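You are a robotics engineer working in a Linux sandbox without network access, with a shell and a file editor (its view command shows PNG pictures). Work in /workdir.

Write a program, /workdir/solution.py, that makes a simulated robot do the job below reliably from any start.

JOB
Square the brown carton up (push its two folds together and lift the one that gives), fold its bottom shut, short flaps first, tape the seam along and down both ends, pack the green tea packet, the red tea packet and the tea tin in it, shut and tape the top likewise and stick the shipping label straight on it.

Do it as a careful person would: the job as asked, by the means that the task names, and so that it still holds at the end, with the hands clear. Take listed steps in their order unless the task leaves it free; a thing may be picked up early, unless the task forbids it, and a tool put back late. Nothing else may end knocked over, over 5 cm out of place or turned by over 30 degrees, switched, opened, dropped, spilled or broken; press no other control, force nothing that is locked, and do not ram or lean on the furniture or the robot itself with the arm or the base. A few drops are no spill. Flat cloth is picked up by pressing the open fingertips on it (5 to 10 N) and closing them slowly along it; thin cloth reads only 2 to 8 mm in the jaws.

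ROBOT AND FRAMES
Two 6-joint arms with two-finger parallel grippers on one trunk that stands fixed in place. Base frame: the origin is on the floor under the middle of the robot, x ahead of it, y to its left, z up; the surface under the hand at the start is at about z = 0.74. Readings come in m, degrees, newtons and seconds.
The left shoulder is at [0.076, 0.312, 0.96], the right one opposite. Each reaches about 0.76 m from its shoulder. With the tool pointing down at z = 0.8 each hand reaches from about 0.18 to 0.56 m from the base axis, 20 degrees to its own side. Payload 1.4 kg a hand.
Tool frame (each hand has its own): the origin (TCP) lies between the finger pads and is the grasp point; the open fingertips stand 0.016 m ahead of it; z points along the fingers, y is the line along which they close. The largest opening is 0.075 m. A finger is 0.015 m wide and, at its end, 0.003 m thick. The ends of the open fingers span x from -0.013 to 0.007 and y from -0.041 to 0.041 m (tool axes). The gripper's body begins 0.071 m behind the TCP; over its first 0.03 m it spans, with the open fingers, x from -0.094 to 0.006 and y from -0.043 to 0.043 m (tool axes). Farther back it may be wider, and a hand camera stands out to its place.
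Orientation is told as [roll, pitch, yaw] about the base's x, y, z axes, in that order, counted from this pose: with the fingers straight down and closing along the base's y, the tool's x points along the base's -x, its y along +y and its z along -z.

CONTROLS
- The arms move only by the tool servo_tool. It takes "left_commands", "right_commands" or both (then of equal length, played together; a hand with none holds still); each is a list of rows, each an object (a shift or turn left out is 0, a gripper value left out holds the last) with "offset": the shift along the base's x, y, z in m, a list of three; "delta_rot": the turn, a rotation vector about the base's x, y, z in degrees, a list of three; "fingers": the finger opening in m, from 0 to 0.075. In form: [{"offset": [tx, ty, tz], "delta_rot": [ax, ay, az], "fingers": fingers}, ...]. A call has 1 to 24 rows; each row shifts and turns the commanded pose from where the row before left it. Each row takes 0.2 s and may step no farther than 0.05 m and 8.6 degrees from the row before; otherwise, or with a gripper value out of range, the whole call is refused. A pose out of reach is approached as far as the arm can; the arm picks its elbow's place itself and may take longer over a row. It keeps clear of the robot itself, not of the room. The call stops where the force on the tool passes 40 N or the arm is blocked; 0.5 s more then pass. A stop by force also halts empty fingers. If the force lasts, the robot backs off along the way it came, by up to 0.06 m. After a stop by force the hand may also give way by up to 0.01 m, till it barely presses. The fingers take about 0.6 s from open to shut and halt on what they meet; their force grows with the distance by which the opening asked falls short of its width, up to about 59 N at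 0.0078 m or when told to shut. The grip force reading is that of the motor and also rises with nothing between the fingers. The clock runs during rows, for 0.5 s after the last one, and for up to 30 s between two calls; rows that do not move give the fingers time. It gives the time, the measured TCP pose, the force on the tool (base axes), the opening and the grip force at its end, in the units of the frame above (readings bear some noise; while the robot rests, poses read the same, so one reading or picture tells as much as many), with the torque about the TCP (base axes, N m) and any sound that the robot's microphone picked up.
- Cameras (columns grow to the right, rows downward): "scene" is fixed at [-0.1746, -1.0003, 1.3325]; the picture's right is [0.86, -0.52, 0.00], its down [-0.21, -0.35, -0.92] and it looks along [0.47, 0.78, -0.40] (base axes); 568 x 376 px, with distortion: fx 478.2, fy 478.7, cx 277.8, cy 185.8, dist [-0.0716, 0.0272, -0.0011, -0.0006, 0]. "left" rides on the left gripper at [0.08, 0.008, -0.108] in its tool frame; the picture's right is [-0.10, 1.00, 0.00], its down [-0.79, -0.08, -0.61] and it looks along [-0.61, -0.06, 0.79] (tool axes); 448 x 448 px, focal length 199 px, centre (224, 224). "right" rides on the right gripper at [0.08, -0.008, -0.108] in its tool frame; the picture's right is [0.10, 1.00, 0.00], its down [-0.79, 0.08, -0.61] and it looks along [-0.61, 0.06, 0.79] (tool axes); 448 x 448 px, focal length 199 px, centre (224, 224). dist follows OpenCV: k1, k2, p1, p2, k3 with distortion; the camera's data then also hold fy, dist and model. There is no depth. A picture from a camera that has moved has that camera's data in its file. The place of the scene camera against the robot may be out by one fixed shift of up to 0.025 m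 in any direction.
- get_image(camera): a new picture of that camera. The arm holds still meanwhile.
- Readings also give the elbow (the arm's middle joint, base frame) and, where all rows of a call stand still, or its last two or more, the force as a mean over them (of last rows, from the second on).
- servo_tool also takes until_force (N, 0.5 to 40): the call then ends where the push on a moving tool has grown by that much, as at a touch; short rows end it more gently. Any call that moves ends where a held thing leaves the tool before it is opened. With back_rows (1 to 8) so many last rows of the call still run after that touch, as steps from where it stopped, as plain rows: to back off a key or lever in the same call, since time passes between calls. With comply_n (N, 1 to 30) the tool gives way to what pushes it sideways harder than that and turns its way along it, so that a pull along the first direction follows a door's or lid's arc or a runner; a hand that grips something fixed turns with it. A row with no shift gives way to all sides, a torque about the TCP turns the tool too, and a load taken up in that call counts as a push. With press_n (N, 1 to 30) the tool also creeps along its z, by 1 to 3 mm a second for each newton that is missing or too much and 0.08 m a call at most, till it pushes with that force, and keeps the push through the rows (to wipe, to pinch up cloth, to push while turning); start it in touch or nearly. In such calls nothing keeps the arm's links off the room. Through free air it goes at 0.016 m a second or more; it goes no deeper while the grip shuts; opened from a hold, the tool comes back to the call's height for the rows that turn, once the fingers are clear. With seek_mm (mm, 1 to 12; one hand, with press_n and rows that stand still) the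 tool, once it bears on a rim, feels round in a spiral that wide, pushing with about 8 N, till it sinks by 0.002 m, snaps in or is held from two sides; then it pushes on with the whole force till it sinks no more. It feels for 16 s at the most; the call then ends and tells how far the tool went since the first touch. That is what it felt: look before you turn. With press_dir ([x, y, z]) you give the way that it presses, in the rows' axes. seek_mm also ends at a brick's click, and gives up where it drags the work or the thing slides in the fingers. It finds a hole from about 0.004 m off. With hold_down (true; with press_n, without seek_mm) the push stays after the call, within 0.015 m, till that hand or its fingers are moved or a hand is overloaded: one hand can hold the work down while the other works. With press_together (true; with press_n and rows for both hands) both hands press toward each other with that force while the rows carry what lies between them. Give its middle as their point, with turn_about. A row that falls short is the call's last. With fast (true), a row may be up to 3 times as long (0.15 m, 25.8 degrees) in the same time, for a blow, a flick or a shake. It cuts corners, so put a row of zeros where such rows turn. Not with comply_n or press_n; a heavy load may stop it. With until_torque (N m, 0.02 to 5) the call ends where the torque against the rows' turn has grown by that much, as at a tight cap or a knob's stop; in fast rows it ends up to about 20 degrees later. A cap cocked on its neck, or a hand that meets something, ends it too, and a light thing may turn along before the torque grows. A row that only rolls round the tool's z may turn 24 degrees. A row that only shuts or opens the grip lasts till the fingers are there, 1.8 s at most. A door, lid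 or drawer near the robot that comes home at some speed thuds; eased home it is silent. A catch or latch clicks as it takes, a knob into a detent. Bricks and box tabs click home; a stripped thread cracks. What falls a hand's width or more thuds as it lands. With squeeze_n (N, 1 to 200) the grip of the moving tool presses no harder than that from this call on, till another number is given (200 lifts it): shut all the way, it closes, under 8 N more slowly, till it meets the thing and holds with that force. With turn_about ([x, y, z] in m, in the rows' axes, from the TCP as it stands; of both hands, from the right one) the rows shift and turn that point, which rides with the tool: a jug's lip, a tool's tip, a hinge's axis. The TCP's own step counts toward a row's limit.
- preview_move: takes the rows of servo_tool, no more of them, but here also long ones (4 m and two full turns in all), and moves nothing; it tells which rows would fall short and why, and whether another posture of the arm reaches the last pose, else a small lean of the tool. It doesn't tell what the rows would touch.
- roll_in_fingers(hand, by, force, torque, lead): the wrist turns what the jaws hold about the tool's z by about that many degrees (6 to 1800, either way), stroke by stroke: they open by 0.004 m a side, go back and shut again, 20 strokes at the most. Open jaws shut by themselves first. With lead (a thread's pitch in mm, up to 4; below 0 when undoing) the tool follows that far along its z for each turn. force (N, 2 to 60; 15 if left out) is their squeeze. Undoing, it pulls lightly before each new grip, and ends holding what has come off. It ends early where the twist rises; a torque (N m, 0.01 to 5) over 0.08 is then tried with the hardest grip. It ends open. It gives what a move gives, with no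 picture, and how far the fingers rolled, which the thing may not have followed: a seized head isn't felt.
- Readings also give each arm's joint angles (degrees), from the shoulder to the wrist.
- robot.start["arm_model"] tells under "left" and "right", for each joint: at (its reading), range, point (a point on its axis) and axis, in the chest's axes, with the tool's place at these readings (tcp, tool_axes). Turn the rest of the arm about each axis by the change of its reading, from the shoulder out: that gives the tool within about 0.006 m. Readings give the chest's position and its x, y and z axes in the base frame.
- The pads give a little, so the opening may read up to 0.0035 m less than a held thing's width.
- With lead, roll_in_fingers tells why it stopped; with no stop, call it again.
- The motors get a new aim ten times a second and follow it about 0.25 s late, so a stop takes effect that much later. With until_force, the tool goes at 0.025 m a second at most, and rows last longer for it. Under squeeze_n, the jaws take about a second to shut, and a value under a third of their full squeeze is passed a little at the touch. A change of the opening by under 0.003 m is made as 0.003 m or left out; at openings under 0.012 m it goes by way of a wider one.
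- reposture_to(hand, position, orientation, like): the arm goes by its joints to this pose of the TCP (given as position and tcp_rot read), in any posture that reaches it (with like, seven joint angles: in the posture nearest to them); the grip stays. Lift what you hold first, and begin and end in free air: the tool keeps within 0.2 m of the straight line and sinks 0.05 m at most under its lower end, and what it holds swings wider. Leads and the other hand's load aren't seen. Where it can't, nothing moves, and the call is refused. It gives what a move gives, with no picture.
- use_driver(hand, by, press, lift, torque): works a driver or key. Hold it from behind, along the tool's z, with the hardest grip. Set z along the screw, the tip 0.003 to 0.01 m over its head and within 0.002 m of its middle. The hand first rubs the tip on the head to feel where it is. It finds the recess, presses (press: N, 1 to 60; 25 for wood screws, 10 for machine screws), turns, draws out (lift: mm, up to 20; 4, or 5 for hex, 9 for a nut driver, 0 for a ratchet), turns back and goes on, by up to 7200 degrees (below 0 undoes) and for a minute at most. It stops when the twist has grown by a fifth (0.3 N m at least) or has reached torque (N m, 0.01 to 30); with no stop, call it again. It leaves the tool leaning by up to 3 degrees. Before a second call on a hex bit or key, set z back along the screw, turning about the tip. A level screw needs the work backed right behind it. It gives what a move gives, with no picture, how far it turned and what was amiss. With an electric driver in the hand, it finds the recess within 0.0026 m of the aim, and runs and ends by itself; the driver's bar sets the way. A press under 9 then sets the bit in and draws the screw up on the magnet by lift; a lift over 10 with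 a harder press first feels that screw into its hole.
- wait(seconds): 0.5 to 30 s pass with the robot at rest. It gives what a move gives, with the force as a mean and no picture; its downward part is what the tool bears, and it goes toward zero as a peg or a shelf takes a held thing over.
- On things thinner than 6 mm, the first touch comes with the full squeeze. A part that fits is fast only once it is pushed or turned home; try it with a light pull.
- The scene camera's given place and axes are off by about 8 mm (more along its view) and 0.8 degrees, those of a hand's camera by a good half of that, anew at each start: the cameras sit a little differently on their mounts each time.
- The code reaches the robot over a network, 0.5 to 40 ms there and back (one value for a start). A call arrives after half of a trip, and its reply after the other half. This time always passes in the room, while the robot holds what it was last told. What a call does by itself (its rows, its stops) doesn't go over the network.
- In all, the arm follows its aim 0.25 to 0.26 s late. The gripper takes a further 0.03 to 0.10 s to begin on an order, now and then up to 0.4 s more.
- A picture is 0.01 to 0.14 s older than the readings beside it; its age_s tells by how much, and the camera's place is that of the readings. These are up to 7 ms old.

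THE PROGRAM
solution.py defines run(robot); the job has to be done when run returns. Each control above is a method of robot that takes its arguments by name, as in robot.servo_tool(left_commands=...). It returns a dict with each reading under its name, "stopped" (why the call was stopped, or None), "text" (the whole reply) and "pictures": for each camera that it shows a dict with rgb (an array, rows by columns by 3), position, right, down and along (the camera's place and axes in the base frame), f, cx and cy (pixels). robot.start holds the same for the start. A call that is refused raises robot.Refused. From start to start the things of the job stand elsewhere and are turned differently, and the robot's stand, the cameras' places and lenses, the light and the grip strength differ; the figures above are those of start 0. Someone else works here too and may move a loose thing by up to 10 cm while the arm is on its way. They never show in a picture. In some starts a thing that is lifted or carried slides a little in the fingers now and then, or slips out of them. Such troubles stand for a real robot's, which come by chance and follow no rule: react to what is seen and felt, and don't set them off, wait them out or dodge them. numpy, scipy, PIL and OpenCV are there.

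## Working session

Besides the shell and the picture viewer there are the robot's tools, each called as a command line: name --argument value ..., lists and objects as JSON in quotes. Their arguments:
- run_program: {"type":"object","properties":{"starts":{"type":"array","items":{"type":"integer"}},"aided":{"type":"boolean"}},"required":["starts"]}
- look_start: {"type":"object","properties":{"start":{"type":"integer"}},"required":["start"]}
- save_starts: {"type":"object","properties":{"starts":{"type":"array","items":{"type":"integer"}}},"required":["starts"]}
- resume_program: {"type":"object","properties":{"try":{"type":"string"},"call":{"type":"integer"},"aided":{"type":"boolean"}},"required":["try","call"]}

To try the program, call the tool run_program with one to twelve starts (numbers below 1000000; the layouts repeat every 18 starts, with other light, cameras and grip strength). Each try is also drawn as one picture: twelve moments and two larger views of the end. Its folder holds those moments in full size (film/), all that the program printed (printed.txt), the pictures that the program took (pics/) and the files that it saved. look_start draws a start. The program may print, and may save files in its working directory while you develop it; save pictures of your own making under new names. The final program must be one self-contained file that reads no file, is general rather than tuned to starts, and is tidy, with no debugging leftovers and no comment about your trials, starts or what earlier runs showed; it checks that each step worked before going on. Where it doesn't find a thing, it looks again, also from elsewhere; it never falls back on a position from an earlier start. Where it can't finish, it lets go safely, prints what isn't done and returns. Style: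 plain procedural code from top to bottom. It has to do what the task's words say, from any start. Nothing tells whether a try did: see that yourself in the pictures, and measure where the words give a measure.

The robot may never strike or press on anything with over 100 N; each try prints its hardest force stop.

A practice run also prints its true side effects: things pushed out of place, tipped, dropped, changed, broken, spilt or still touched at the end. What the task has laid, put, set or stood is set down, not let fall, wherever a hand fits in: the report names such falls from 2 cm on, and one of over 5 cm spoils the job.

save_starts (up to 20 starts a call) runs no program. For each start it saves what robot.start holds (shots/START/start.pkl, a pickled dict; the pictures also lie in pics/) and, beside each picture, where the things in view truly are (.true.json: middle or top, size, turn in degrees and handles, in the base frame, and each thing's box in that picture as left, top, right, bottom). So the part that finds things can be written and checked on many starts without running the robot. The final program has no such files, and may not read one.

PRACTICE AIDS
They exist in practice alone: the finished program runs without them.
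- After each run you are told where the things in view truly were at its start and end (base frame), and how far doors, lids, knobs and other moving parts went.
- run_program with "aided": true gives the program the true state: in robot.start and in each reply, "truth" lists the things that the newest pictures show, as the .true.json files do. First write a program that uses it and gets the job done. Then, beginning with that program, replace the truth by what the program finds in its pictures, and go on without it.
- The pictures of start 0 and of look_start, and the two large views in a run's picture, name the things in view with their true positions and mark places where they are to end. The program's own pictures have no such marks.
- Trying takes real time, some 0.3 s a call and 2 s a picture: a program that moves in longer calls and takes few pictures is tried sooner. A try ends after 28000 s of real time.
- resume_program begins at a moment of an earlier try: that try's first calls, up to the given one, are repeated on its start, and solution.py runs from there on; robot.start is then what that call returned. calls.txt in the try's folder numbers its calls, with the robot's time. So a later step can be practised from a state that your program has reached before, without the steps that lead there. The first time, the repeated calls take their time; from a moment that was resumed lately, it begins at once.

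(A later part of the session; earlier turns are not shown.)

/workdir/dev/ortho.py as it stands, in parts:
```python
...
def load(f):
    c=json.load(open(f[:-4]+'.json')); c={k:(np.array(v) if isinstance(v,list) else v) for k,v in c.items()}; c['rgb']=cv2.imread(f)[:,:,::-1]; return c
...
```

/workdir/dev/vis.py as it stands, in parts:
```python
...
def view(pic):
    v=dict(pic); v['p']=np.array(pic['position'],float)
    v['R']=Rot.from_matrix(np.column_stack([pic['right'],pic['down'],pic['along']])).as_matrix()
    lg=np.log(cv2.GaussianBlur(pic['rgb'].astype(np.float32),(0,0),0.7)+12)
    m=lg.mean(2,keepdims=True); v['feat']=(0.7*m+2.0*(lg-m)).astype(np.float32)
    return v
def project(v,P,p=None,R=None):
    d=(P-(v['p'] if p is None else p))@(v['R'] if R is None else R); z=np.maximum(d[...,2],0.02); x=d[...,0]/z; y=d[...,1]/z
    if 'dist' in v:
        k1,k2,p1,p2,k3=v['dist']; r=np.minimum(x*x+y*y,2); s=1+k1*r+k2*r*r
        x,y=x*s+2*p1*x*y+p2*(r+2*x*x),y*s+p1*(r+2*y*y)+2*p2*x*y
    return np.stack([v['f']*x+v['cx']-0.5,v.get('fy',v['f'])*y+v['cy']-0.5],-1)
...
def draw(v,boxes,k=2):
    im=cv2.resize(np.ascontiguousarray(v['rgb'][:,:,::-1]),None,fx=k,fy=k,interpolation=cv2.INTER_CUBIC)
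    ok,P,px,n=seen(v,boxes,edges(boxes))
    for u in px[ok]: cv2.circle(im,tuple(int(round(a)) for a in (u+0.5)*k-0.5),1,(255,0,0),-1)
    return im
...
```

```bash
cd /workdir/runs; for r in 020 021 022 023 024 027 038 039 040 042 043 044; do echo "== $r"; grep -v '^import\|^from\|^def run\|^ *init' ${r}_start0/solution.py; done; echo; grep box 023_start0/notes.txt | tail -12 | cut -c1-150;  grep box 024_start0/notes.txt | tail -14 | cut -c1-150
```

```text
== 020
    crease(np.array([0.4296,-0.0128,0.7454])-0.016*rot([-35,-8,15])[:,2],rot([-35,-8,15]))
    note('TUMBLE')
    tumble((0.128,0.128,0.078,0.078),(0,0.03),(0.44,-0.18),skew=0.005)
== 021
    hands()
    move(left=[rel('left',[0,0,0.1]),rel('left',[0,0.03,0.18])]); hands()
    tumble((0.128,0.128,0.078,0.078),(0,0.03),(0.44,-0.18),skew=0.005)
== 022
    move(left=[rel('left',[0,0,0.1]),rel('left',[0,0.03,0.18])],right=rel('right',[0,0,0.03])); hands()
    tumble((0.128,0.128,0.078,0.078),(-0.033,0.0),(0.42,-0.18),skew=0.004,ph=(35,70))
== 023
    fold_short()
    fold_long()
== 024
    fold_long()
== 027
    shift((0.42,-0.16),112)
    c,a,f=standing(); psi=np.degrees(np.arctan2(a[1],a[0]))
    move(right=rel('right',[0,-0.05,0.0]))
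    fetch_gun()
    hold_flaps(c,a)
    c,a,f=standing()
    G.dq=np.radians([0.1,0.3,-0.1,-1.5,-1.0,0.0])
    stroke1(c,a)
    move(left=[rel('left',[0,0,0.02]),rel('left',0.04*a+0.05*Z)],v=0.01); boxnote('left off')
    move(left=jpath('left',(np.array([0.3,0.45,1.05]),rot([0,-40,20])))); boxnote('left away'); pic('scene')
    c=c-0.012*f
    for s,al in ((0.01,65),(0.04,55),(0.07,45),(0.1,35)):
        move(right=gun_to(c+s*a+0.06*Z,psi,al,-8*Z),v=0.008); note(s,gunstate()); boxnote()
    pic('scene')
== 038
    shift2((0.42,-0.16),128,dict(left=45,right=62),phi=35)
    c,a,f=standing(); psi=np.degrees(np.arctan2(a[1],a[0]))
    fetch_gun()
    hold_flaps2(c,a,F=11)
    G.dq=np.radians([0.3,-0.2,0.6,-2.9,-1.8,0.7])
    c0=c; c=c-0.017*f
    def st(tag):
        d=rollerpos()-c0; note(tag,'s %.3f f %.3f z %.3f'%(d@a,d@f,d[2]),gunstate().split('] ',1)[1]); boxnote()
    stroke1(c,a,85)
    move(left=[rel('left',[0,0,0.02]),rel('left',0.01*a+0.04*Z,0.0)],v=0.01); boxnote('left off')
    R=aim(52,-100,-70); P=c0+0.06*a+0.056*f+0.054*Z
    t=tip(P+0.02*Z,R); move(left=jpath('left',tip(P+0.05*Z,R),t)); settle(left=t); E=G.cmd['left'][0]-t[0]
    w=push('left',P,R,-12*Z); move(left=(w[0]+E,w[1]),v=0.01); hands('holding'); pic('scene'); pic('left')
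    for s,al in ((0.01,65),(0.04,55),(0.07,45),(0.095,40)):
        move(right=gun_to(c+s*a+0.064*Z,psi,al,-7*Z),v=0.008); st(s)
    pic('scene')
== 039
    c,a,f=standing(); psi=np.degrees(np.arctan2(a[1],a[0]))
    G.dq=np.radians([0.3,-0.4,1.1,-3.6,-0.6,0.9])
    c0=c; c=c-0.012*f
    def st(tag):
        d=rollerpos()-c0; note(tag,'s %.3f f %.3f z %.3f'%(d@a,d@f,d[2]),gunstate().split('] ',1)[1]); boxnote()
    for s,z,al,F,Fa in ((0.106,0.064,37,3,0),(0.116,0.06,35,0,0),(0.118,0.048,35,0,2),(0.118,0.04,35,0,5),(0.118,0.025,35,0,5),(0.118,0.01,35,0,5),(0.118,-0.005,35,0,5)):
        P=c+s*a+z*Z
        move(right=gun_to(P,psi,al,-F*Z-Fa*a),v=0.006); st(s)
    pic('left')
    for al in (43,51,59,67):
        move(right=gun_to(P,psi,al,-4*a),v=0.008,w=4); st(al)
    for s in (0.14,0.17,0.2,0.23):
        move(right=gun_to(c+s*a+0.02*Z,psi,55),v=0.008,w=4); st('away')
    pic('left')
== 040
    c,a,f=standing(); psi=np.degrees(np.arctan2(a[1],a[0]))
    G.dq=np.radians([0.3,-0.4,1.1,-3.6,-0.6,0.9])
    move(left=rel('left',[0,0,0.03]),v=0.01); move(left=jpath('left',(np.array([0.45,0.1,1.05]),aim(50,-40,-70)),(np.array([0.35,0.4,1.0]),aim(45,0,0),0.075)))
    move(right=gun_path(c+0.2*a+0.12*Z,psi,50),v=0.03)
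    move(right=gun_path(c-0.1*a+0.13*Z,psi,60),v=0.03)
    gun_back()
    L=np.array([0.548,0.162,0.823])
    for R,p in ((aim(80,0,90),L+[-0.2,0,0.06]),(aim(80,-60,90),L+[-0.11,0.13,0.05])):
        move(left=jpath('left',(p,R))); pic('left')
== 042
def lab(tag):
    t=G.truth.get('shipping label',{}); note(tag,brief('left'),G.last['left_finger_gap'],{k:v for k,v in t.items() if k not in('name','box')})
    note(G.truth.get('label feeder'))
    L=np.array([0.548,0.162,0.823]); R=aim(68,0,90); P=L-0.041*X-0.002*Z
    t=tip(P-0.04*X,R,0.03); move(left=t); settle(left=t); pic('left'); lab('before')
    E=G.cmd['left'][0]-t[0]
    move(left=rel('left',0.04*X),v=0.008); pic('left'); lab('at')
    move(left=(None,None,0.0)); move(left=(None,None,0.0)); pic('left'); lab('shut')
    for k in range(4):
        move(left=rel('left',[-0.02,0,0.01]),v=0.004); lab('pull')
    pic('left'); move(left=rel('left',[-0.03,0,0.08]),v=0.01); pic('left'); pic('scene'); lab('up')
== 043
    c,a,f=standing(); psi=np.degrees(np.arctan2(a[1],a[0])); c=c+0.0535*Z
    def lab(tag):
        t=G.truth.get('shipping label',{}); d=np.array(t.get('centre',c))-c; e=tippos('left')-c
        note(tag,'tip %.3f %.3f %.3f'%(e@a,e@f,e[2]),force('left'),'label %.3f %.3f %.3f'%(d@a,d@f,d[2]),t.get('yaw'),t.get('tilt'),t.get('foot_top_z'))
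    R=aim(64,psi-180,90); P=lambda s,z:c+s*a+0.034*f+z*Z
    move(left=rel('left',[0,0,0.1]))
    move(left=jpath('left',tip(P(0.025,0.11),R)),v=0.02); t=tip(P(0.025,0.085),R); move(left=t); settle(left=t); pic('left'); lab('over')
    E=G.cmd['left'][0]-t[0]
    for s,z in ((0.025,0.065),(0.028,0.05),(0.035,0.035),(0.04,0.02),(0.043,0.008)):
        move(left=tip(P(s,z)+E,R),v=0.005); lab('down')
    pic('left'); pic('scene')
    move(left=tip(P(0.043,0.014)+E,R,0.012)); move(left=(None,None,0.012)); lab('open'); pic('left')
    move(left=tip(P(0.075,0.018)+E,R),v=0.004); lab('out'); pic('left')
    move(left=tip(P(0.10,0.07)+E,R),v=0.01); lab('up'); pic('left'); pic('scene'); boxnote()
== 044
    c,a,f=standing(); psi=np.degrees(np.arctan2(a[1],a[0])); c=c+0.0535*Z
    def lab(tag):
        t=G.truth.get('shipping label',{}); d=np.array(t.get('centre',c))-c; e=tippos('left')-c; e2=tippos('right')-c
        note(tag,'tip %.3f %.3f %.3f'%(e@a,e@f,e[2]),force('left'),'r %.3f %.3f %.3f'%(e2@a,e2@f,e2[2]),force('right'),'label %.3f %.3f %.3f'%(d@a,d@f,d[2]),t.get('yaw'),t.get('tilt'),t.get('foot_top_z'))
    P=lambda s,z,y=0.036:c+s*a+y*f+z*Z
    R=aim(30,55,0)
    move(right=rel('right',[0,0,0.08],0.0))
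    move(right=jpath('right',tip(P(-0.04,0.08),R))); t=tip(P(-0.025,0.025),R); move(right=t); settle(right=t); E=G.cmd['right'][0]-t[0]
    def press(s,F,y=0.036,z=0): w=push('right',P(s,z,y),R,-F*Z); return (w[0]+E,w[1])
    move(right=press(-0.025,8),v=0.006); lab('press'); pic('left')
    move(right=press(0.0,8),v=0.006); lab('press'); pic('left')
    move(left=rel('left',[0,0,0.004],0.012)); move(left=(None,None,0.012)); lab('open')
    for k in range(4): move(left=rel('left',0.012*a+0.002*Z),v=0.004); lab('out')
    pic('left')
    move(left=rel('left',0.05*a+0.06*Z),v=0.01); lab('up'); pic('left')
    move(right=press(0.045,6),v=0.006); lab('wipe'); pic('left')
    move(right=press(0.045,0,z=0.05),v=0.01); lab('off'); pic('left'); boxnote()

[8] 90 box [ 0.423 -0.182  0.866] a [0. 1. 0.] up [-0.  0. -1.] ftf=1 lbf=96 rbf=86 th 87.5
[9] 115 box [ 0.423 -0.182  0.866] a [0. 1. 0.] up [-0.  0. -1.] ftf=1 lbf=117 rbf=113 th 87.5
[10] 140 box [ 0.423 -0.182  0.866] a [0. 1. 0.] up [-0.  0. -1.] ftf=1 lbf=147 rbf=136 th 87.5
[14] free box [ 0.423 -0.182  0.866] a [0. 1. 0.] up [-0.  0. -1.] ftf=1 lbf=89 rbf=83 th 87.5
[15]  box [ 0.423 -0.182  0.866] a [0. 1. 0.] up [-0.  0. -1.] ftf=1 lbf=89 rbf=83 th 87.5
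[20] 0 box [ 0.418 -0.184  0.866] a [0.11 0.99 0.  ] up [-0.  0. -1.] bbf=9 fbf=6 ftf=1 lbf=89 rbf=83 th 91.9
[21] 30 box [ 0.424 -0.186  0.866] a [ 0.11  0.99 -0.  ] up [-0. -0. -1.] bbf=30 btf=2 fbf=18 ftf=-2 lbf=89 rbf=83 th 90.7
[22] 60 box [ 0.435 -0.188  0.866] a [0.12 0.99 0.  ] up [-0.  0. -1.] bbf=42 btf=10 fbf=15 ftf=-4 lbf=89 rbf=85 th 91.4
[23] 80 box [ 0.445 -0.19   0.865] a [0.08 1.   0.  ] up [-0.01  0.   -1.  ] bbf=72 btf=15 fbf=17 ftf=-8 lbf=89 rbf=88 th 90.4
[24] 92 box [ 0.457 -0.191  0.864] a [ 0.03  1.   -0.  ] up [-0.02 -0.   -1.  ] bbf=83 btf=19 fbf=16 ftf=-10 lbf=89 rbf=89 th 88.3
[28] free box [ 0.462 -0.19   0.866] a [ 0.1  1.  -0. ] up [-0.  0. -1.] bbf=44 btf=8 fbf=6 lbf=89 rbf=87 th 88.9
[29]  box [ 0.462 -0.19   0.866] a [ 0.1  1.  -0. ] up [-0.  0. -1.] bbf=44 btf=8 fbf=6 lbf=89 rbf=87 th 88.9
[5] 0 box [ 0.418 -0.182  0.866] yaw -3 up  bbf=7 fbf=5 ftf=1 lbf=89 rbf=83 th 89.8
[6] 12 box [ 0.419 -0.184  0.866] yaw -6 up  bbf=15 fbf=12 ftf=1 lbf=89 rbf=83 th 89.3
[7] 24 box [ 0.423 -0.185  0.866] yaw -7 up  bbf=29 fbf=20 lbf=89 rbf=83 th 90.5
[8] 36 box [ 0.426 -0.188  0.866] yaw -8 up  bbf=32 fbf=23 ftf=-1 lbf=89 rbf=84 th 90.5
[9] 48 box [ 0.423 -0.187  0.866] yaw -9 up  bbf=61 fbf=61 ftf=1 lbf=89 rbf=88 th 89.9
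[10] 60 box [ 0.423 -0.187  0.866] yaw -9 up  bbf=70 fbf=72 ftf=1 lbf=89 rbf=88 th 89.9
[11] 72 box [ 0.423 -0.187  0.866] yaw -9 up  bbf=78 fbf=84 ftf=1 lbf=89 rbf=89 th 89.9
[12] 84 box [ 0.423 -0.187  0.866] yaw -9 up  bbf=85 fbf=90 ftf=1 lbf=90 rbf=90 th 89.9
[13] 91 box [ 0.423 -0.187  0.866] yaw -9 up  bbf=90 fbf=90 ftf=1 lbf=90 rbf=90 th 89.9
[17] free box [ 0.423 -0.187  0.866] yaw -8 up  bbf=53 fbf=53 ftf=1 lbf=89 rbf=87 th 89.9
[18]  box [ 0.423 -0.187  0.866] yaw -8 up  bbf=53 fbf=53 ftf=1 lbf=89 rbf=87 th 89.9
```

```bash
cd /workdir; cut -c1-170 runs/038_start0/notes.txt | tail -28; cut -c1-170 runs/039_start0/notes.txt; python3 - <<'E'
import json,glob,pickle,numpy as np
for st in range(18):
    T={}
    for f in glob.glob(f'shots/{st}/pics/*.true.json'):
        J=json.load(open(f)); J=J if isinstance(J,list) else J.get('things',J)
        for t in J: T[t['name']+(str(round(t['centre'][0],2)) if t['name']=='parts board' else '')]=t
    S=pickle.load(open(f'shots/{st}/start.pkl','rb'))
    b=T.get('brown carton inside'); 
    print(st,S['chest position'][2],'C',b['top'][:2],b['yaw'],[(k[:9],t['centre'][:2],t['yaw'],t['size'][:2] if 'board' in k and st==0 else '') for k,t in sorted(T.items()) if 'board' in k or 'gun' in k or k=='tea tin'])
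E
```

```text
[28] 0.02 roller=[ 0.4975 -0.2608  0.8912] al=85.1 lean=-2.5 F=[ 2.8 -4.9 -7.8] T=[0.521, -0.308, 1.034],93
[29]   HEARD rip ['heard']
[29] 0.04 roller=[ 0.4985 -0.2619  0.911 ] al=85.0 lean=-2.5 F=[ 0.  -2.  -5.9] T=[0.522, -0.308, 1.054],93
[30]   HEARD rip ['heard']
[30] 0.054 roller=[ 0.4928 -0.2489  0.9294] al=82.0 lean=-3.3 F=[ 5.  -1.4  0.1] T=[0.51, -0.288, 1.074],94
[32] -0.118 roller=[ 0.5004 -0.2736  0.9326] al=92.3 lean=-1.8 F=[-4.5  1.5 -8.2] T=[0.536, -0.329, 1.07],93
[33] -0.105 roller=[ 0.4773 -0.2523  0.9284] al=85.9 lean=-0.6 F=[ 4.6 -2.1 -0.6] T=[0.505, -0.294, 1.071],92
[34]   HEARD rip ['heard']
[34] -0.08 roller=[ 0.47   -0.2341  0.9308] al=74.6 lean=-1.7 F=[ 3.8 -0.6  3.2] T=[0.477, -0.256, 1.079],93
[35]   HEARD rip ['heard']
[35] -0.05 roller=[ 0.4533 -0.2148  0.9314] al=73.6 lean=-1.7 F=[ 2.5 -1.8  4.1] T=[0.459, -0.235, 1.079],92
[36]   HEARD rip ['heard']
[36] -0.02 roller=[ 0.4354 -0.1906  0.9319] al=73.9 lean=-1.9 F=[ 2.1 -0.4  1.6] T=[0.442, -0.211, 1.079],92
[36]  box [ 0.424 -0.167  0.866] yaw 39 up  bbf=90 fbf=90 lbf=90 rbf=90 th 88.4
[39] left off box [ 0.423 -0.166  0.866] yaw 39 up  bbf=90 fbf=90 ftf=1 lbf=90 rbf=90 th 88.4
[42] holding l tip=[ 0.4299 -0.082   0.9199] r=[-50 -14 -23] F=[-2  3 15] r tip=[ 0.4426 -0.1801  1.1217] r=[-39 -65  75] F=[2 0 3]
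[45]   HEARD rip ['heard']
[45] 0.01 s 0.015 f -0.001 z 0.067 al=66.2 lean=-3.0 F=[1.5 0.6 3.5] T=[0.405, -0.162, 1.081],93
[45]  box [ 0.42  -0.167  0.866] yaw 39 up  bbf=90 btf=-2 fbf=90 lbf=90 rbf=90 th 88.4
[46]   HEARD rip ['heard']
[46] 0.04 s 0.052 f -0.000 z 0.068 al=57.5 lean=-3.8 F=[-0.9  0.3  3.6] T=[0.368, -0.117, 1.079],94
[46]  box [ 0.42  -0.168  0.866] yaw 39 up  bbf=90 btf=-2 fbf=90 lbf=90 rbf=90 th 88.4
[47]   HEARD rip, rip ['heard']
[47] 0.07 s 0.081 f -0.003 z 0.066 al=47.6 lean=-3.6 F=[ 1.6 -0.3  4.5] T=[0.334, -0.076, 1.072],94
[47]  box [ 0.42  -0.168  0.866] yaw 39 up  bbf=90 btf=-2 fbf=90 lbf=90 rbf=90 th 88.4
[48]   HEARD rip ['heard']
[48] 0.095 s 0.101 f -0.008 z 0.066 al=41.5 lean=-2.5 F=[ 0.5 -2.2  3.9] T=[0.312, -0.05, 1.065],93
[48]  box [ 0.42  -0.168  0.866] yaw 39 up  bbf=90 btf=-2 fbf=90 lbf=90 rbf=90 th 88.4
[0] resumed (np.float64(0.0004828427124746481), '/workdir/runs/038_start0/rec.jsonl')
[2] 0.106 s 0.108 f -0.008 z 0.066 al=37.8 lean=-1.7 F=[ 0.5 -3.1  1.1] T=[0.3, -0.038, 1.061],92
[2]  box [ 0.42  -0.168  0.866] yaw 39 up  bbf=90 fbf=90 ftf=4 lbf=90 rbf=90 th 88.4
[3] 0.116 s 0.123 f -0.007 z 0.059 al=37.0 lean=-2.1 F=[ 0.9 -1.3 -3.2] T=[0.29, -0.024, 1.052],92
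[3]  box [ 0.42  -0.168  0.866] yaw 39 up  bbf=90 fbf=90 ftf=4 lbf=90 rbf=90 th 88.4
[4] 0.118 s 0.124 f -0.008 z 0.048 al=37.0 lean=-1.8 F=[-0.2  0.2 -3.4] T=[0.287, -0.021, 1.04],92
[4]  box [ 0.42  -0.168  0.866] yaw 39 up  bbf=90 fbf=90 ftf=4 lbf=90 rbf=90 th 88.4
[5] 0.118 s 0.122 f -0.009 z 0.041 al=36.5 lean=-1.7 F=[-2.6  2.9 -0.9] T=[0.287, -0.021, 1.033],92
[5]  box [ 0.42  -0.168  0.866] yaw 39 up  bbf=90 fbf=90 ftf=4 lbf=90 rbf=90 th 88.4
[6]   HEARD rip ['heard']
[6] 0.118 s 0.122 f -0.010 z 0.026 al=36.4 lean=-1.5 F=[-2.8  0.8 -1.7] T=[0.287, -0.022, 1.018],92
[6]  box [ 0.42  -0.168  0.866] yaw 39 up  bbf=90 fbf=90 ftf=4 lbf=90 rbf=90 th 88.4
[7]   HEARD rip ['heard']
[7] 0.118 s 0.122 f -0.009 z 0.011 al=36.6 lean=-1.9 F=[-3.   3.1 -1.2] T=[0.287, -0.022, 1.003],92
[7]  box [ 0.42  -0.168  0.866] yaw 39 up  bbf=90 fbf=90 ftf=4 lbf=90 rbf=90 th 88.4
[8] 0.118 s 0.122 f -0.010 z -0.003 al=36.5 lean=-1.9 F=[-1.9  2.2 -1. ] T=[0.287, -0.023, 0.989],93
[8]  box [ 0.42  -0.168  0.866] yaw 39 up  bbf=90 fbf=90 ftf=4 lbf=90 rbf=90 th 88.4
[10] 43 s 0.117 f -0.006 z -0.000 al=43.5 lean=-2.9 F=[-2.3  3.1 -5.6] T=[0.301, -0.039, 1.0],93
[10]  box [ 0.424 -0.17   0.866] yaw 41 up  bbf=90 btf=-2 fbf=90 lbf=90 rbf=90 th 88.4
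[11]   HEARD snap ['heard']
[11] 51 s 0.119 f -0.002 z 0.002 al=51.4 lean=-3.1 F=[-4.3  3.4 -5.2] T=[0.312, -0.052, 1.008],93
[11]  box [ 0.424 -0.17   0.866] yaw 41 up  bbf=90 btf=-2 fbf=90 lbf=90 rbf=90 th 88.4
[12] 59 s 0.120 f 0.008 z 0.008 al=59.6 lean=-4.7 F=[-5.   4.  -4.4] T=[0.328, -0.065, 1.019],95
[12]  box [ 0.427 -0.171  0.866] yaw 42 up  bbf=90 btf=-2 fbf=90 lbf=90 rbf=90 th 88.4
[13] 67 s 0.121 f 0.017 z 0.016 al=67.8 lean=-6.4 F=[-5.1  3.4 -1.1] T=[0.343, -0.077, 1.027],96
[13]  box [ 0.427 -0.171  0.866] yaw 42 up  bbf=90 btf=-2 fbf=90 lbf=90 rbf=90 th 88.4
[14] away s 0.153 f 0.001 z 0.022 al=57.6 lean=-2.9 F=[ 0.4 -0.7 -4.1] T=[0.304, -0.039, 1.032],93
[14]  box [ 0.427 -0.171  0.866] yaw 42 up  bbf=90 btf=-2 fbf=90 lbf=90 rbf=90 th 88.4
[15] away s 0.183 f -0.001 z 0.020 al=57.6 lean=-2.7 F=[-0.1 -4.  -6.1] T=[0.284, -0.017, 1.03],92
[15]  box [ 0.427 -0.171  0.866] yaw 42 up  bbf=90 btf=-2 fbf=90 lbf=90 rbf=90 th 88.4
[16] away s 0.213 f -0.001 z 0.021 al=57.8 lean=-2.7 F=[ 1.  -4.4 -6.7] T=[0.266, 0.005, 1.03],92
[16]  box [ 0.427 -0.171  0.866] yaw 42 up  bbf=90 btf=-2 fbf=90 lbf=90 rbf=90 th 88.4
[17] away s 0.245 f -0.001 z 0.021 al=58.0 lean=-2.6 F=[ 1.1 -3.3 -5.5] T=[0.246, 0.03, 1.03],92
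[17]  box [ 0.427 -0.171  0.866] yaw 42 up  bbf=90 btf=-2 fbf=90 lbf=90 rbf=90 th 88.4
0 0.9599 C [0.385, -0.141] -91.0 [('tea tin', [0.378, 0.165], -91.0, '')]
1 0.9602 C [0.386, -0.206] -76.0 [('parts boa', [0.446, 0.065], -90.0, ''), ('tea tin', [0.346, 0.065], -90.0, '')]
2 0.9601 C [0.357, -0.102] -75.0 [('parts boa', [0.446, 0.165], -90.0, ''), ('tea tin', [0.346, 0.165], -90.0, '')]
3 0.96 C [0.353, -0.206] -82.0 [('parts boa', [0.446, 0.065], -90.0, ''), ('tea tin', [0.346, 0.065], -90.0, '')]
4 0.9601 C [0.496, -0.276] -103.0 [('parts boa', [0.572, -0.035], -87.0, ''), ('tea tin', [0.472, -0.04], -87.0, '')]
5 0.9599 C [0.45, -0.124] -83.0 [('parts boa', [0.48, 0.151], -90.0, ''), ('tea tin', [0.38, 0.151], -90.0, '')]
6 0.9599 C [0.352, -0.246] -99.0 [('tea tin', [0.334, 0.011], -89.0, '')]
7 0.9598 C [0.376, -0.132] -108.0 [('parts boa', [0.39, 0.116], -90.0, ''), ('tea tin', [0.29, 0.116], -90.0, '')]
8 0.96 C [0.398, -0.123] -95.0 [('parts boa', [0.496, 0.165], -90.0, ''), ('tea tin', [0.396, 0.165], -90.0, '')]
9 0.96 C [0.449, -0.223] -85.0 [('tea tin', [0.617, 0.036], 82.0, '')]
10 0.9601 C [0.418, -0.137] -106.0 [('parts boa', [0.427, 0.105], -93.0, ''), ('tea tin', [0.328, 0.111], -93.0, '')]
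11 0.9601 C [0.468, -0.143] -85.0 [('tea tin', [0.43, 0.111], -88.0, '')]
12 0.96 C [0.401, -0.213] -84.0 [('parts boa', [0.425, 0.066], -86.0, ''), ('tea tin', [0.325, 0.06], -86.0, '')]
13 0.9601 C [0.331, -0.195] -90.0 [('parts boa', [0.396, 0.065], -90.0, ''), ('tea tin', [0.296, 0.065], -90.0, '')]
14 0.9599 C [0.486, -0.147] -87.0 [('tea tin', [0.441, 0.101], -92.0, '')]
15 0.9601 C [0.379, -0.173] -79.0 [('parts boa', [0.423, 0.116], -91.0, ''), ('tea tin', [0.323, 0.117], -91.0, '')]
16 0.96 C [0.35, -0.129] -86.0 [('parts boa', [0.432, 0.169], -87.0, ''), ('tea tin', [0.332, 0.164], -87.0, '')]
17 0.9601 C [0.402, -0.101] -101.0 [('parts boa', [0.429, 0.155], -95.0, ''), ('tea tin', [0.33, 0.165], -95.0, '')]
```

```bash
cd /workdir; cat > /tmp/t11.py <<'E'
import sys; sys.path.insert(0,'/workdir/dev')
from vis import *
ims=[]
for st in (0,7):
    D=pickle.load(open(f'runs/045_start{st}/cal.pkl','rb')); Jn=pickle.load(open(f'/tmp/joint{st}.pkl','rb'))
    T={t['name']:t for d in D for t in d['last'].get('truth',[]) if t['name']!='parts board' or t['centre'][1]<-0.3}
    g=T['red tape gun']; print(g,T['parts board'],T.get('label feeder'),T.get('washing tub'))
    for i,(d,j) in enumerate(zip(D,Jn)):
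        v=view(d['pic']); v['p'],v['R']=j['p'],j['R']; px=project(v,np.array(g['centre']))
        if d['h']=='right' and 30<px[0]<420 and 30<px[1]<230: print(st,i,px,v['p']); ims.append(cv2.resize(cv2.getRectSubPix(np.ascontiguousarray(v['rgb'][:,:,::-1]),(200,150),tuple(map(float,px))),None,fx=2.2,fy=2.2,interpolation=cv2.INTER_CUBIC))
ims+=[ims[0]*0]*(-len(ims)%4)
cv2.imwrite('pics/a.png',np.vstack([np.hstack(ims[i:i+4]) for i in range(0,len(ims),4)]))
E
python3 /tmp/t11.py; ls runs/038_start0/pics runs/039_start0/pics | grep png | tr '\n' ' '; ls runs/0{25,26,28,29,3?}_start0/pics/*right.png | grep -v 000_
```

```text
{'name': 'red tape gun', 'centre': [0.499, -0.506, 0.777], 'size': [0.307, 0.125, 0.058], 'yaw': 9.0, 'tilt': 0, 'foot_top_z': [0.748, 0.806], 'handles': [[0.409, -0.537, 0.777]]} {'name': 'parts board', 'centre': [0.501, -0.509, 0.744], 'size': [0.2, 0.33, 0.008], 'yaw': -81.0, 'tilt': 0, 'foot_top_z': [0.74, 0.748]} {'name': 'label feeder', 'centre': [0.574, 0.162, 0.785], 'size': [0.12, 0.118, 0.075], 'yaw': -91.0, 'tilt': 0, 'foot_top_z': [0.748, 0.823]} {'name': 'washing tub', 'centre': [0.496, 0.415, 0.77], 'size': [0.21, 0.29, 0.06], 'yaw': -90.0, 'tilt': 0, 'foot_top_z': [0.74, 0.8]}
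0 0 [ 77.1913 132.8118] [ 0.276  -0.1373  1.0817]
0 7 [ 82.7102 141.1754] [ 0.2103 -0.146   1.0118]
0 10 [ 86.5532 131.5446] [ 0.2604 -0.1128  1.1126]
{'name': 'red tape gun', 'centre': [0.385, -0.547, 0.777], 'size': [0.307, 0.125, 0.058], 'yaw': 0.0, 'tilt': 0, 'foot_top_z': [0.748, 0.806], 'handles': [[0.291, -0.564, 0.777]]} {'name': 'parts board', 'centre': [0.386, -0.55, 0.744], 'size': [0.2, 0.33, 0.008], 'yaw': -90.0, 'tilt': 0, 'foot_top_z': [0.74, 0.748]} {'name': 'label feeder', 'centre': [0.486, 0.116, 0.785], 'size': [0.12, 0.118, 0.075], 'yaw': -90.0, 'tilt': 0, 'foot_top_z': [0.748, 0.823]} {'name': 'washing tub', 'centre': [0.396, 0.365, 0.77], 'size': [0.21, 0.29, 0.06], 'yaw': -90.0, 'tilt': 0, 'foot_top_z': [0.74, 0.8]}
7 2 [ 48.07   218.7805] [ 0.2928 -0.2011  1.0405]
143_scene.png 151_scene.png 175_scene.png 181_scene.png 182_left.png 187_scene.png 188_left.png 193_scene.png 196_scene.png 197_scene.png 205_left.png 215_left.png runs/031_start0/pics/002_right.png
runs/031_start0/pics/009_right.png
runs/031_start0/pics/019_right.png
runs/031_start0/pics/026_right.png
runs/031_start0/pics/035_right.png
runs/031_start0/pics/042_right.png
runs/031_start0/pics/051_right.png
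runs/031_start0/pics/058_right.png
runs/031_start0/pics/067_right.png
runs/031_start0/pics/074_right.png
runs/031_start0/pics/083_right.png
runs/034_start0/pics/196_right.png
runs/035_start0/pics/197_right.png
runs/036_start0/pics/197_right.pngls: cannot access 'runs/025_start0/pics/*right.png': No such file or directory
ls: cannot access 'runs/026_start0/pics/*right.png': No such file or directory
ls: cannot access 'runs/028_start0/pics/*right.png': No such file or directory
ls: cannot access 'runs/029_start0/pics/*right.png': No such file or directory
```

View /workdir/pics/a.png

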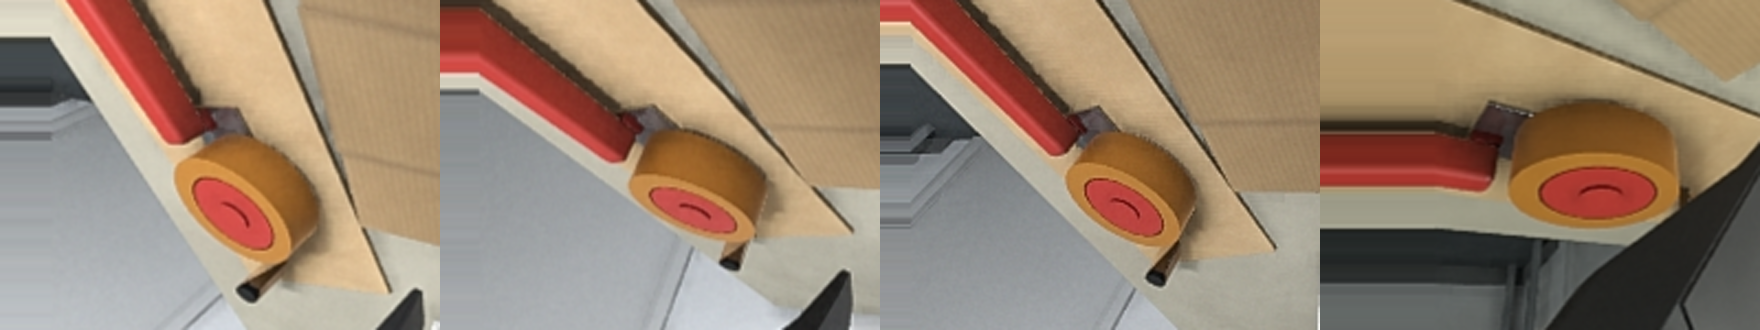

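```bash
cd /workdir; python3 - <<'E'
import cv2,numpy as np
ims=[cv2.resize(cv2.imread(f'shots/{s}/pics/000_scene.png'),None,fx=0.7,fy=0.7,interpolation=cv2.INTER_AREA) for s in range(18)]
for s,i in enumerate(ims): cv2.putText(i,str(s),(3,16),0,0.6,(0,255,255),2)
ims+=[ims[0]*0]*2
cv2.imwrite('pics/a.png',np.vstack([np.hstack(ims[i:i+4]) for i in range(0,20,4)]))
E
```

```text
(no output)
```

View /workdir/pics/a.png

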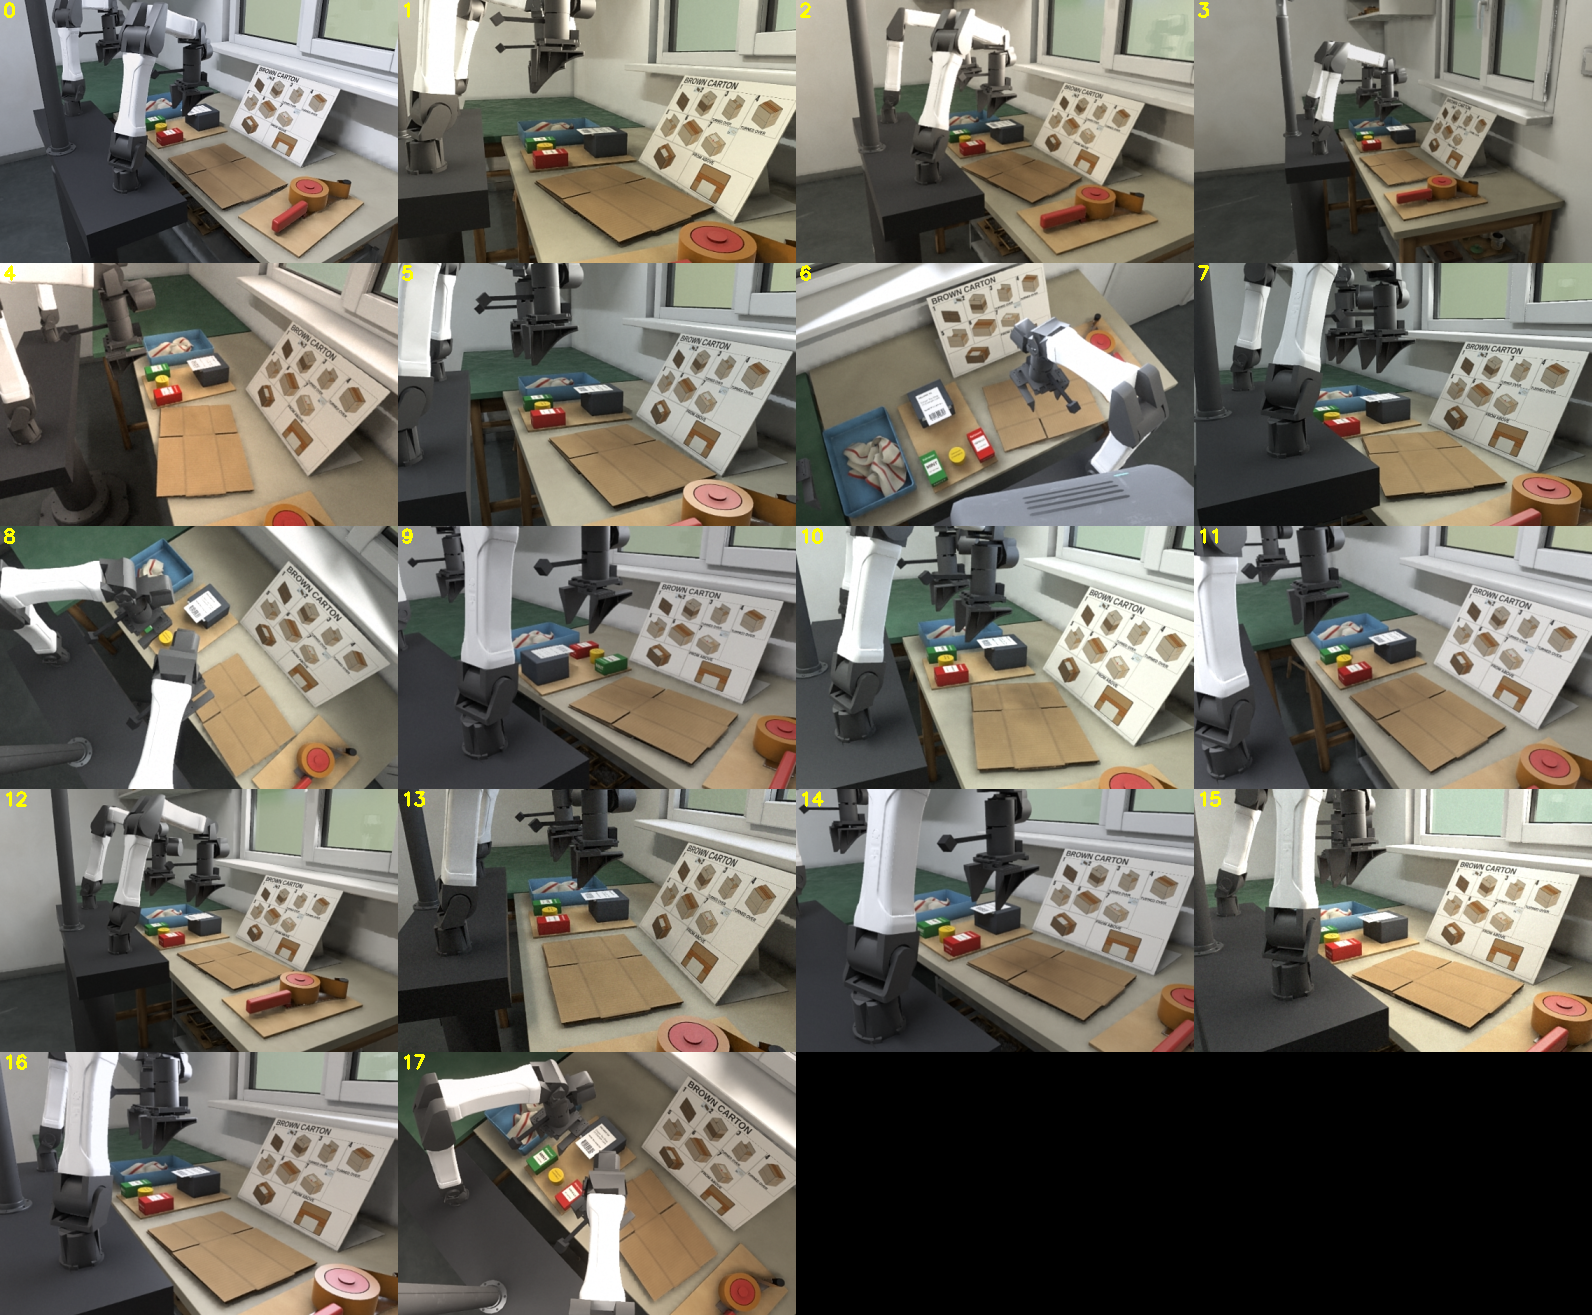

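```bash
cd /workdir; cat > /tmp/t12.py <<'E'
import sys; sys.path.insert(0,'/workdir/dev')
from vis import *
B=[(np.array([0.0,0,0.86]),np.eye(3),np.array([0.14,0.42,0.03]))]
ims=[]
for st in (0,12,3,8):
    S=pickle.load(open(f'shots/{st}/start.pkl','rb')); v=view(S['pictures']['scene']); im=draw(v,B,1.6)
    ims.append(im)
cv2.imwrite('pics/a.png',np.vstack([np.hstack(ims[:2]),np.hstack(ims[2:])]))
E
python3 /tmp/t12.py
```

```text
(no output)
```

View /workdir/pics/a.png

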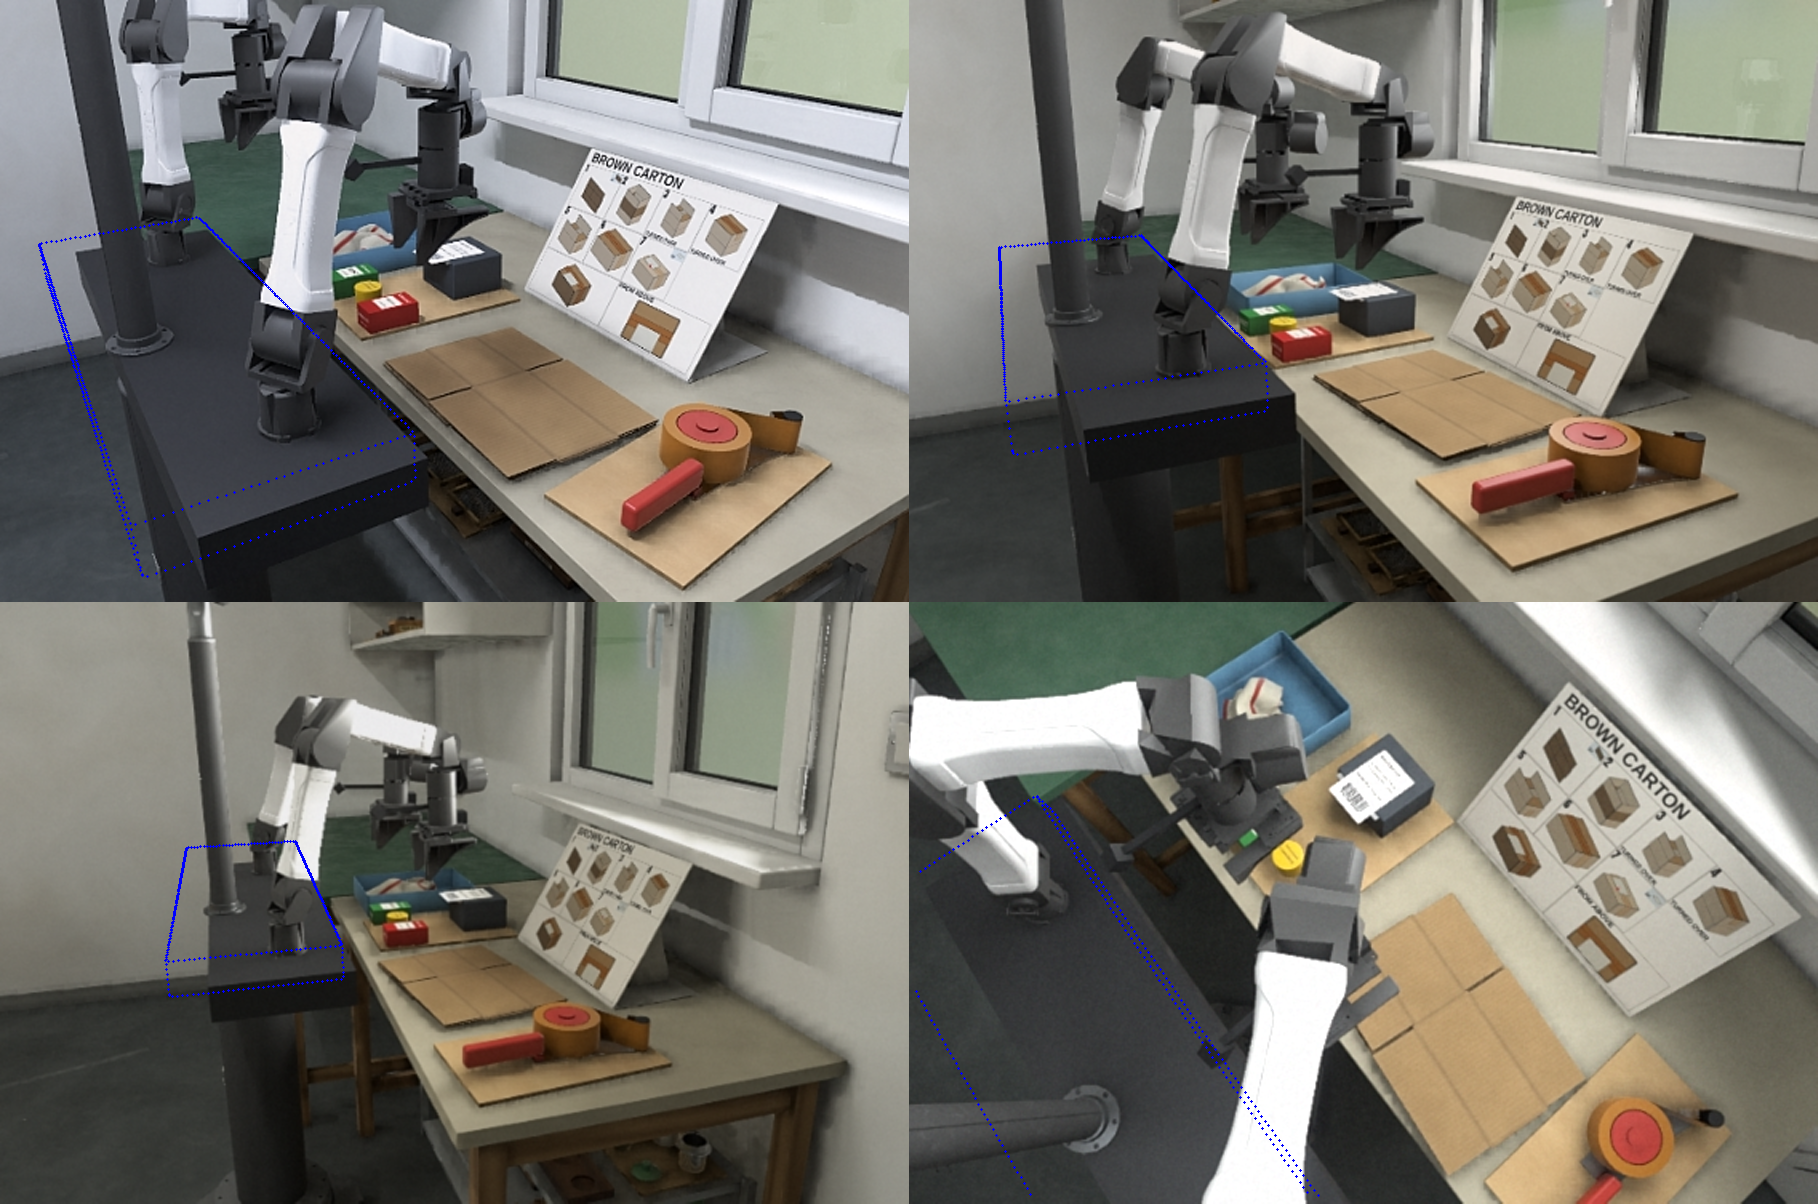

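```bash
cd /workdir; cat > /tmp/t13.py <<'E'
import sys; sys.path.insert(0,'/workdir/dev')
from vis import *
from scipy.optimize import least_squares
V={st:view(pickle.load(open(f'shots/{st}/start.pkl','rb'))['pictures']['scene']) for st in (0,12,3,8)}
O={0:(0,0),12:(909,0),3:(0,602),8:(909,602)}
px=lambda st,u:(np.array(u)-O[st])/1.6
for obs in ({0:(428,457),12:(1295,396),3:(355,969)},{0:(198,538),12:(1088,433),3:(213,985)},{0:(426,505),12:(1293,444),3:(355,1003)}):
    r=least_squares(lambda P:np.concatenate([project(V[s],P)-px(s,u) for s,u in obs.items()]),[0.1,-0.4,0.85]); print(r.x,r.fun.round(1))
def onplane(st,u,z=0.74): return least_squares(lambda P:project(V[st],np.r_[P,z])-px(st,u),[0.5,-0.2]).x
for st,U in {0:[(526,289),(690,380),(640,601),(400,400)],12:[(1448,341),(1604,414),(1420,590),(1300,420)],3:[(519,941),(617,1005),(462,1130),(340,905)],8:[(1457,822),(1640,1015),(1145,775),(1465,1200)]}.items(): print(st,[onplane(st,u).round(3) for u in U])
for st,(u,foot) in {0:((779,202),(690,380)),12:((1693,234),(1604,414)),8:((1800,915),(1640,1015))}.items():
    F=onplane(st,foot); print(F,least_squares(lambda P:project(V[st],np.array([P[0],F[1],P[1]]))-px(st,u),[0.7,1.0]).x)
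E
python3 /tmp/t13.py
```

```text
[ 0.1736 -0.3982  0.8336] [ 2.1 -0.  -4.7 -0.2  3.3  0.4]
[-0.0714 -0.3767  0.8189] [ 5.1 -3.  -6.6  1.7  0.5  1.7]
[ 0.1697 -0.3994  0.7704] [ 2.1 -0.2 -4.3 -0.2  2.8  0.6]
0 [array([0.678, 0.098]), array([ 0.682, -0.322]), array([ 0.295, -0.611]), array([ 0.271, -0.139])]
12 [array([ 0.604, -0.073]), array([ 0.639, -0.448]), array([ 0.2  , -0.684]), array([ 0.233, -0.28 ])]
3 [array([ 0.585, -0.095]), array([ 0.633, -0.468]), array([ 0.242, -0.77 ]), array([0.237, 0.291])]
8 [array([0.669, 0.037]), array([ 0.687, -0.393]), array([0.293, 0.441]), array([ 0.294, -0.427])]
[ 0.6816 -0.3218] [0.8268 1.0037]
[ 0.6394 -0.4481] [0.7774 0.994 ]
[ 0.687  -0.3929] [0.861 0.951]
```

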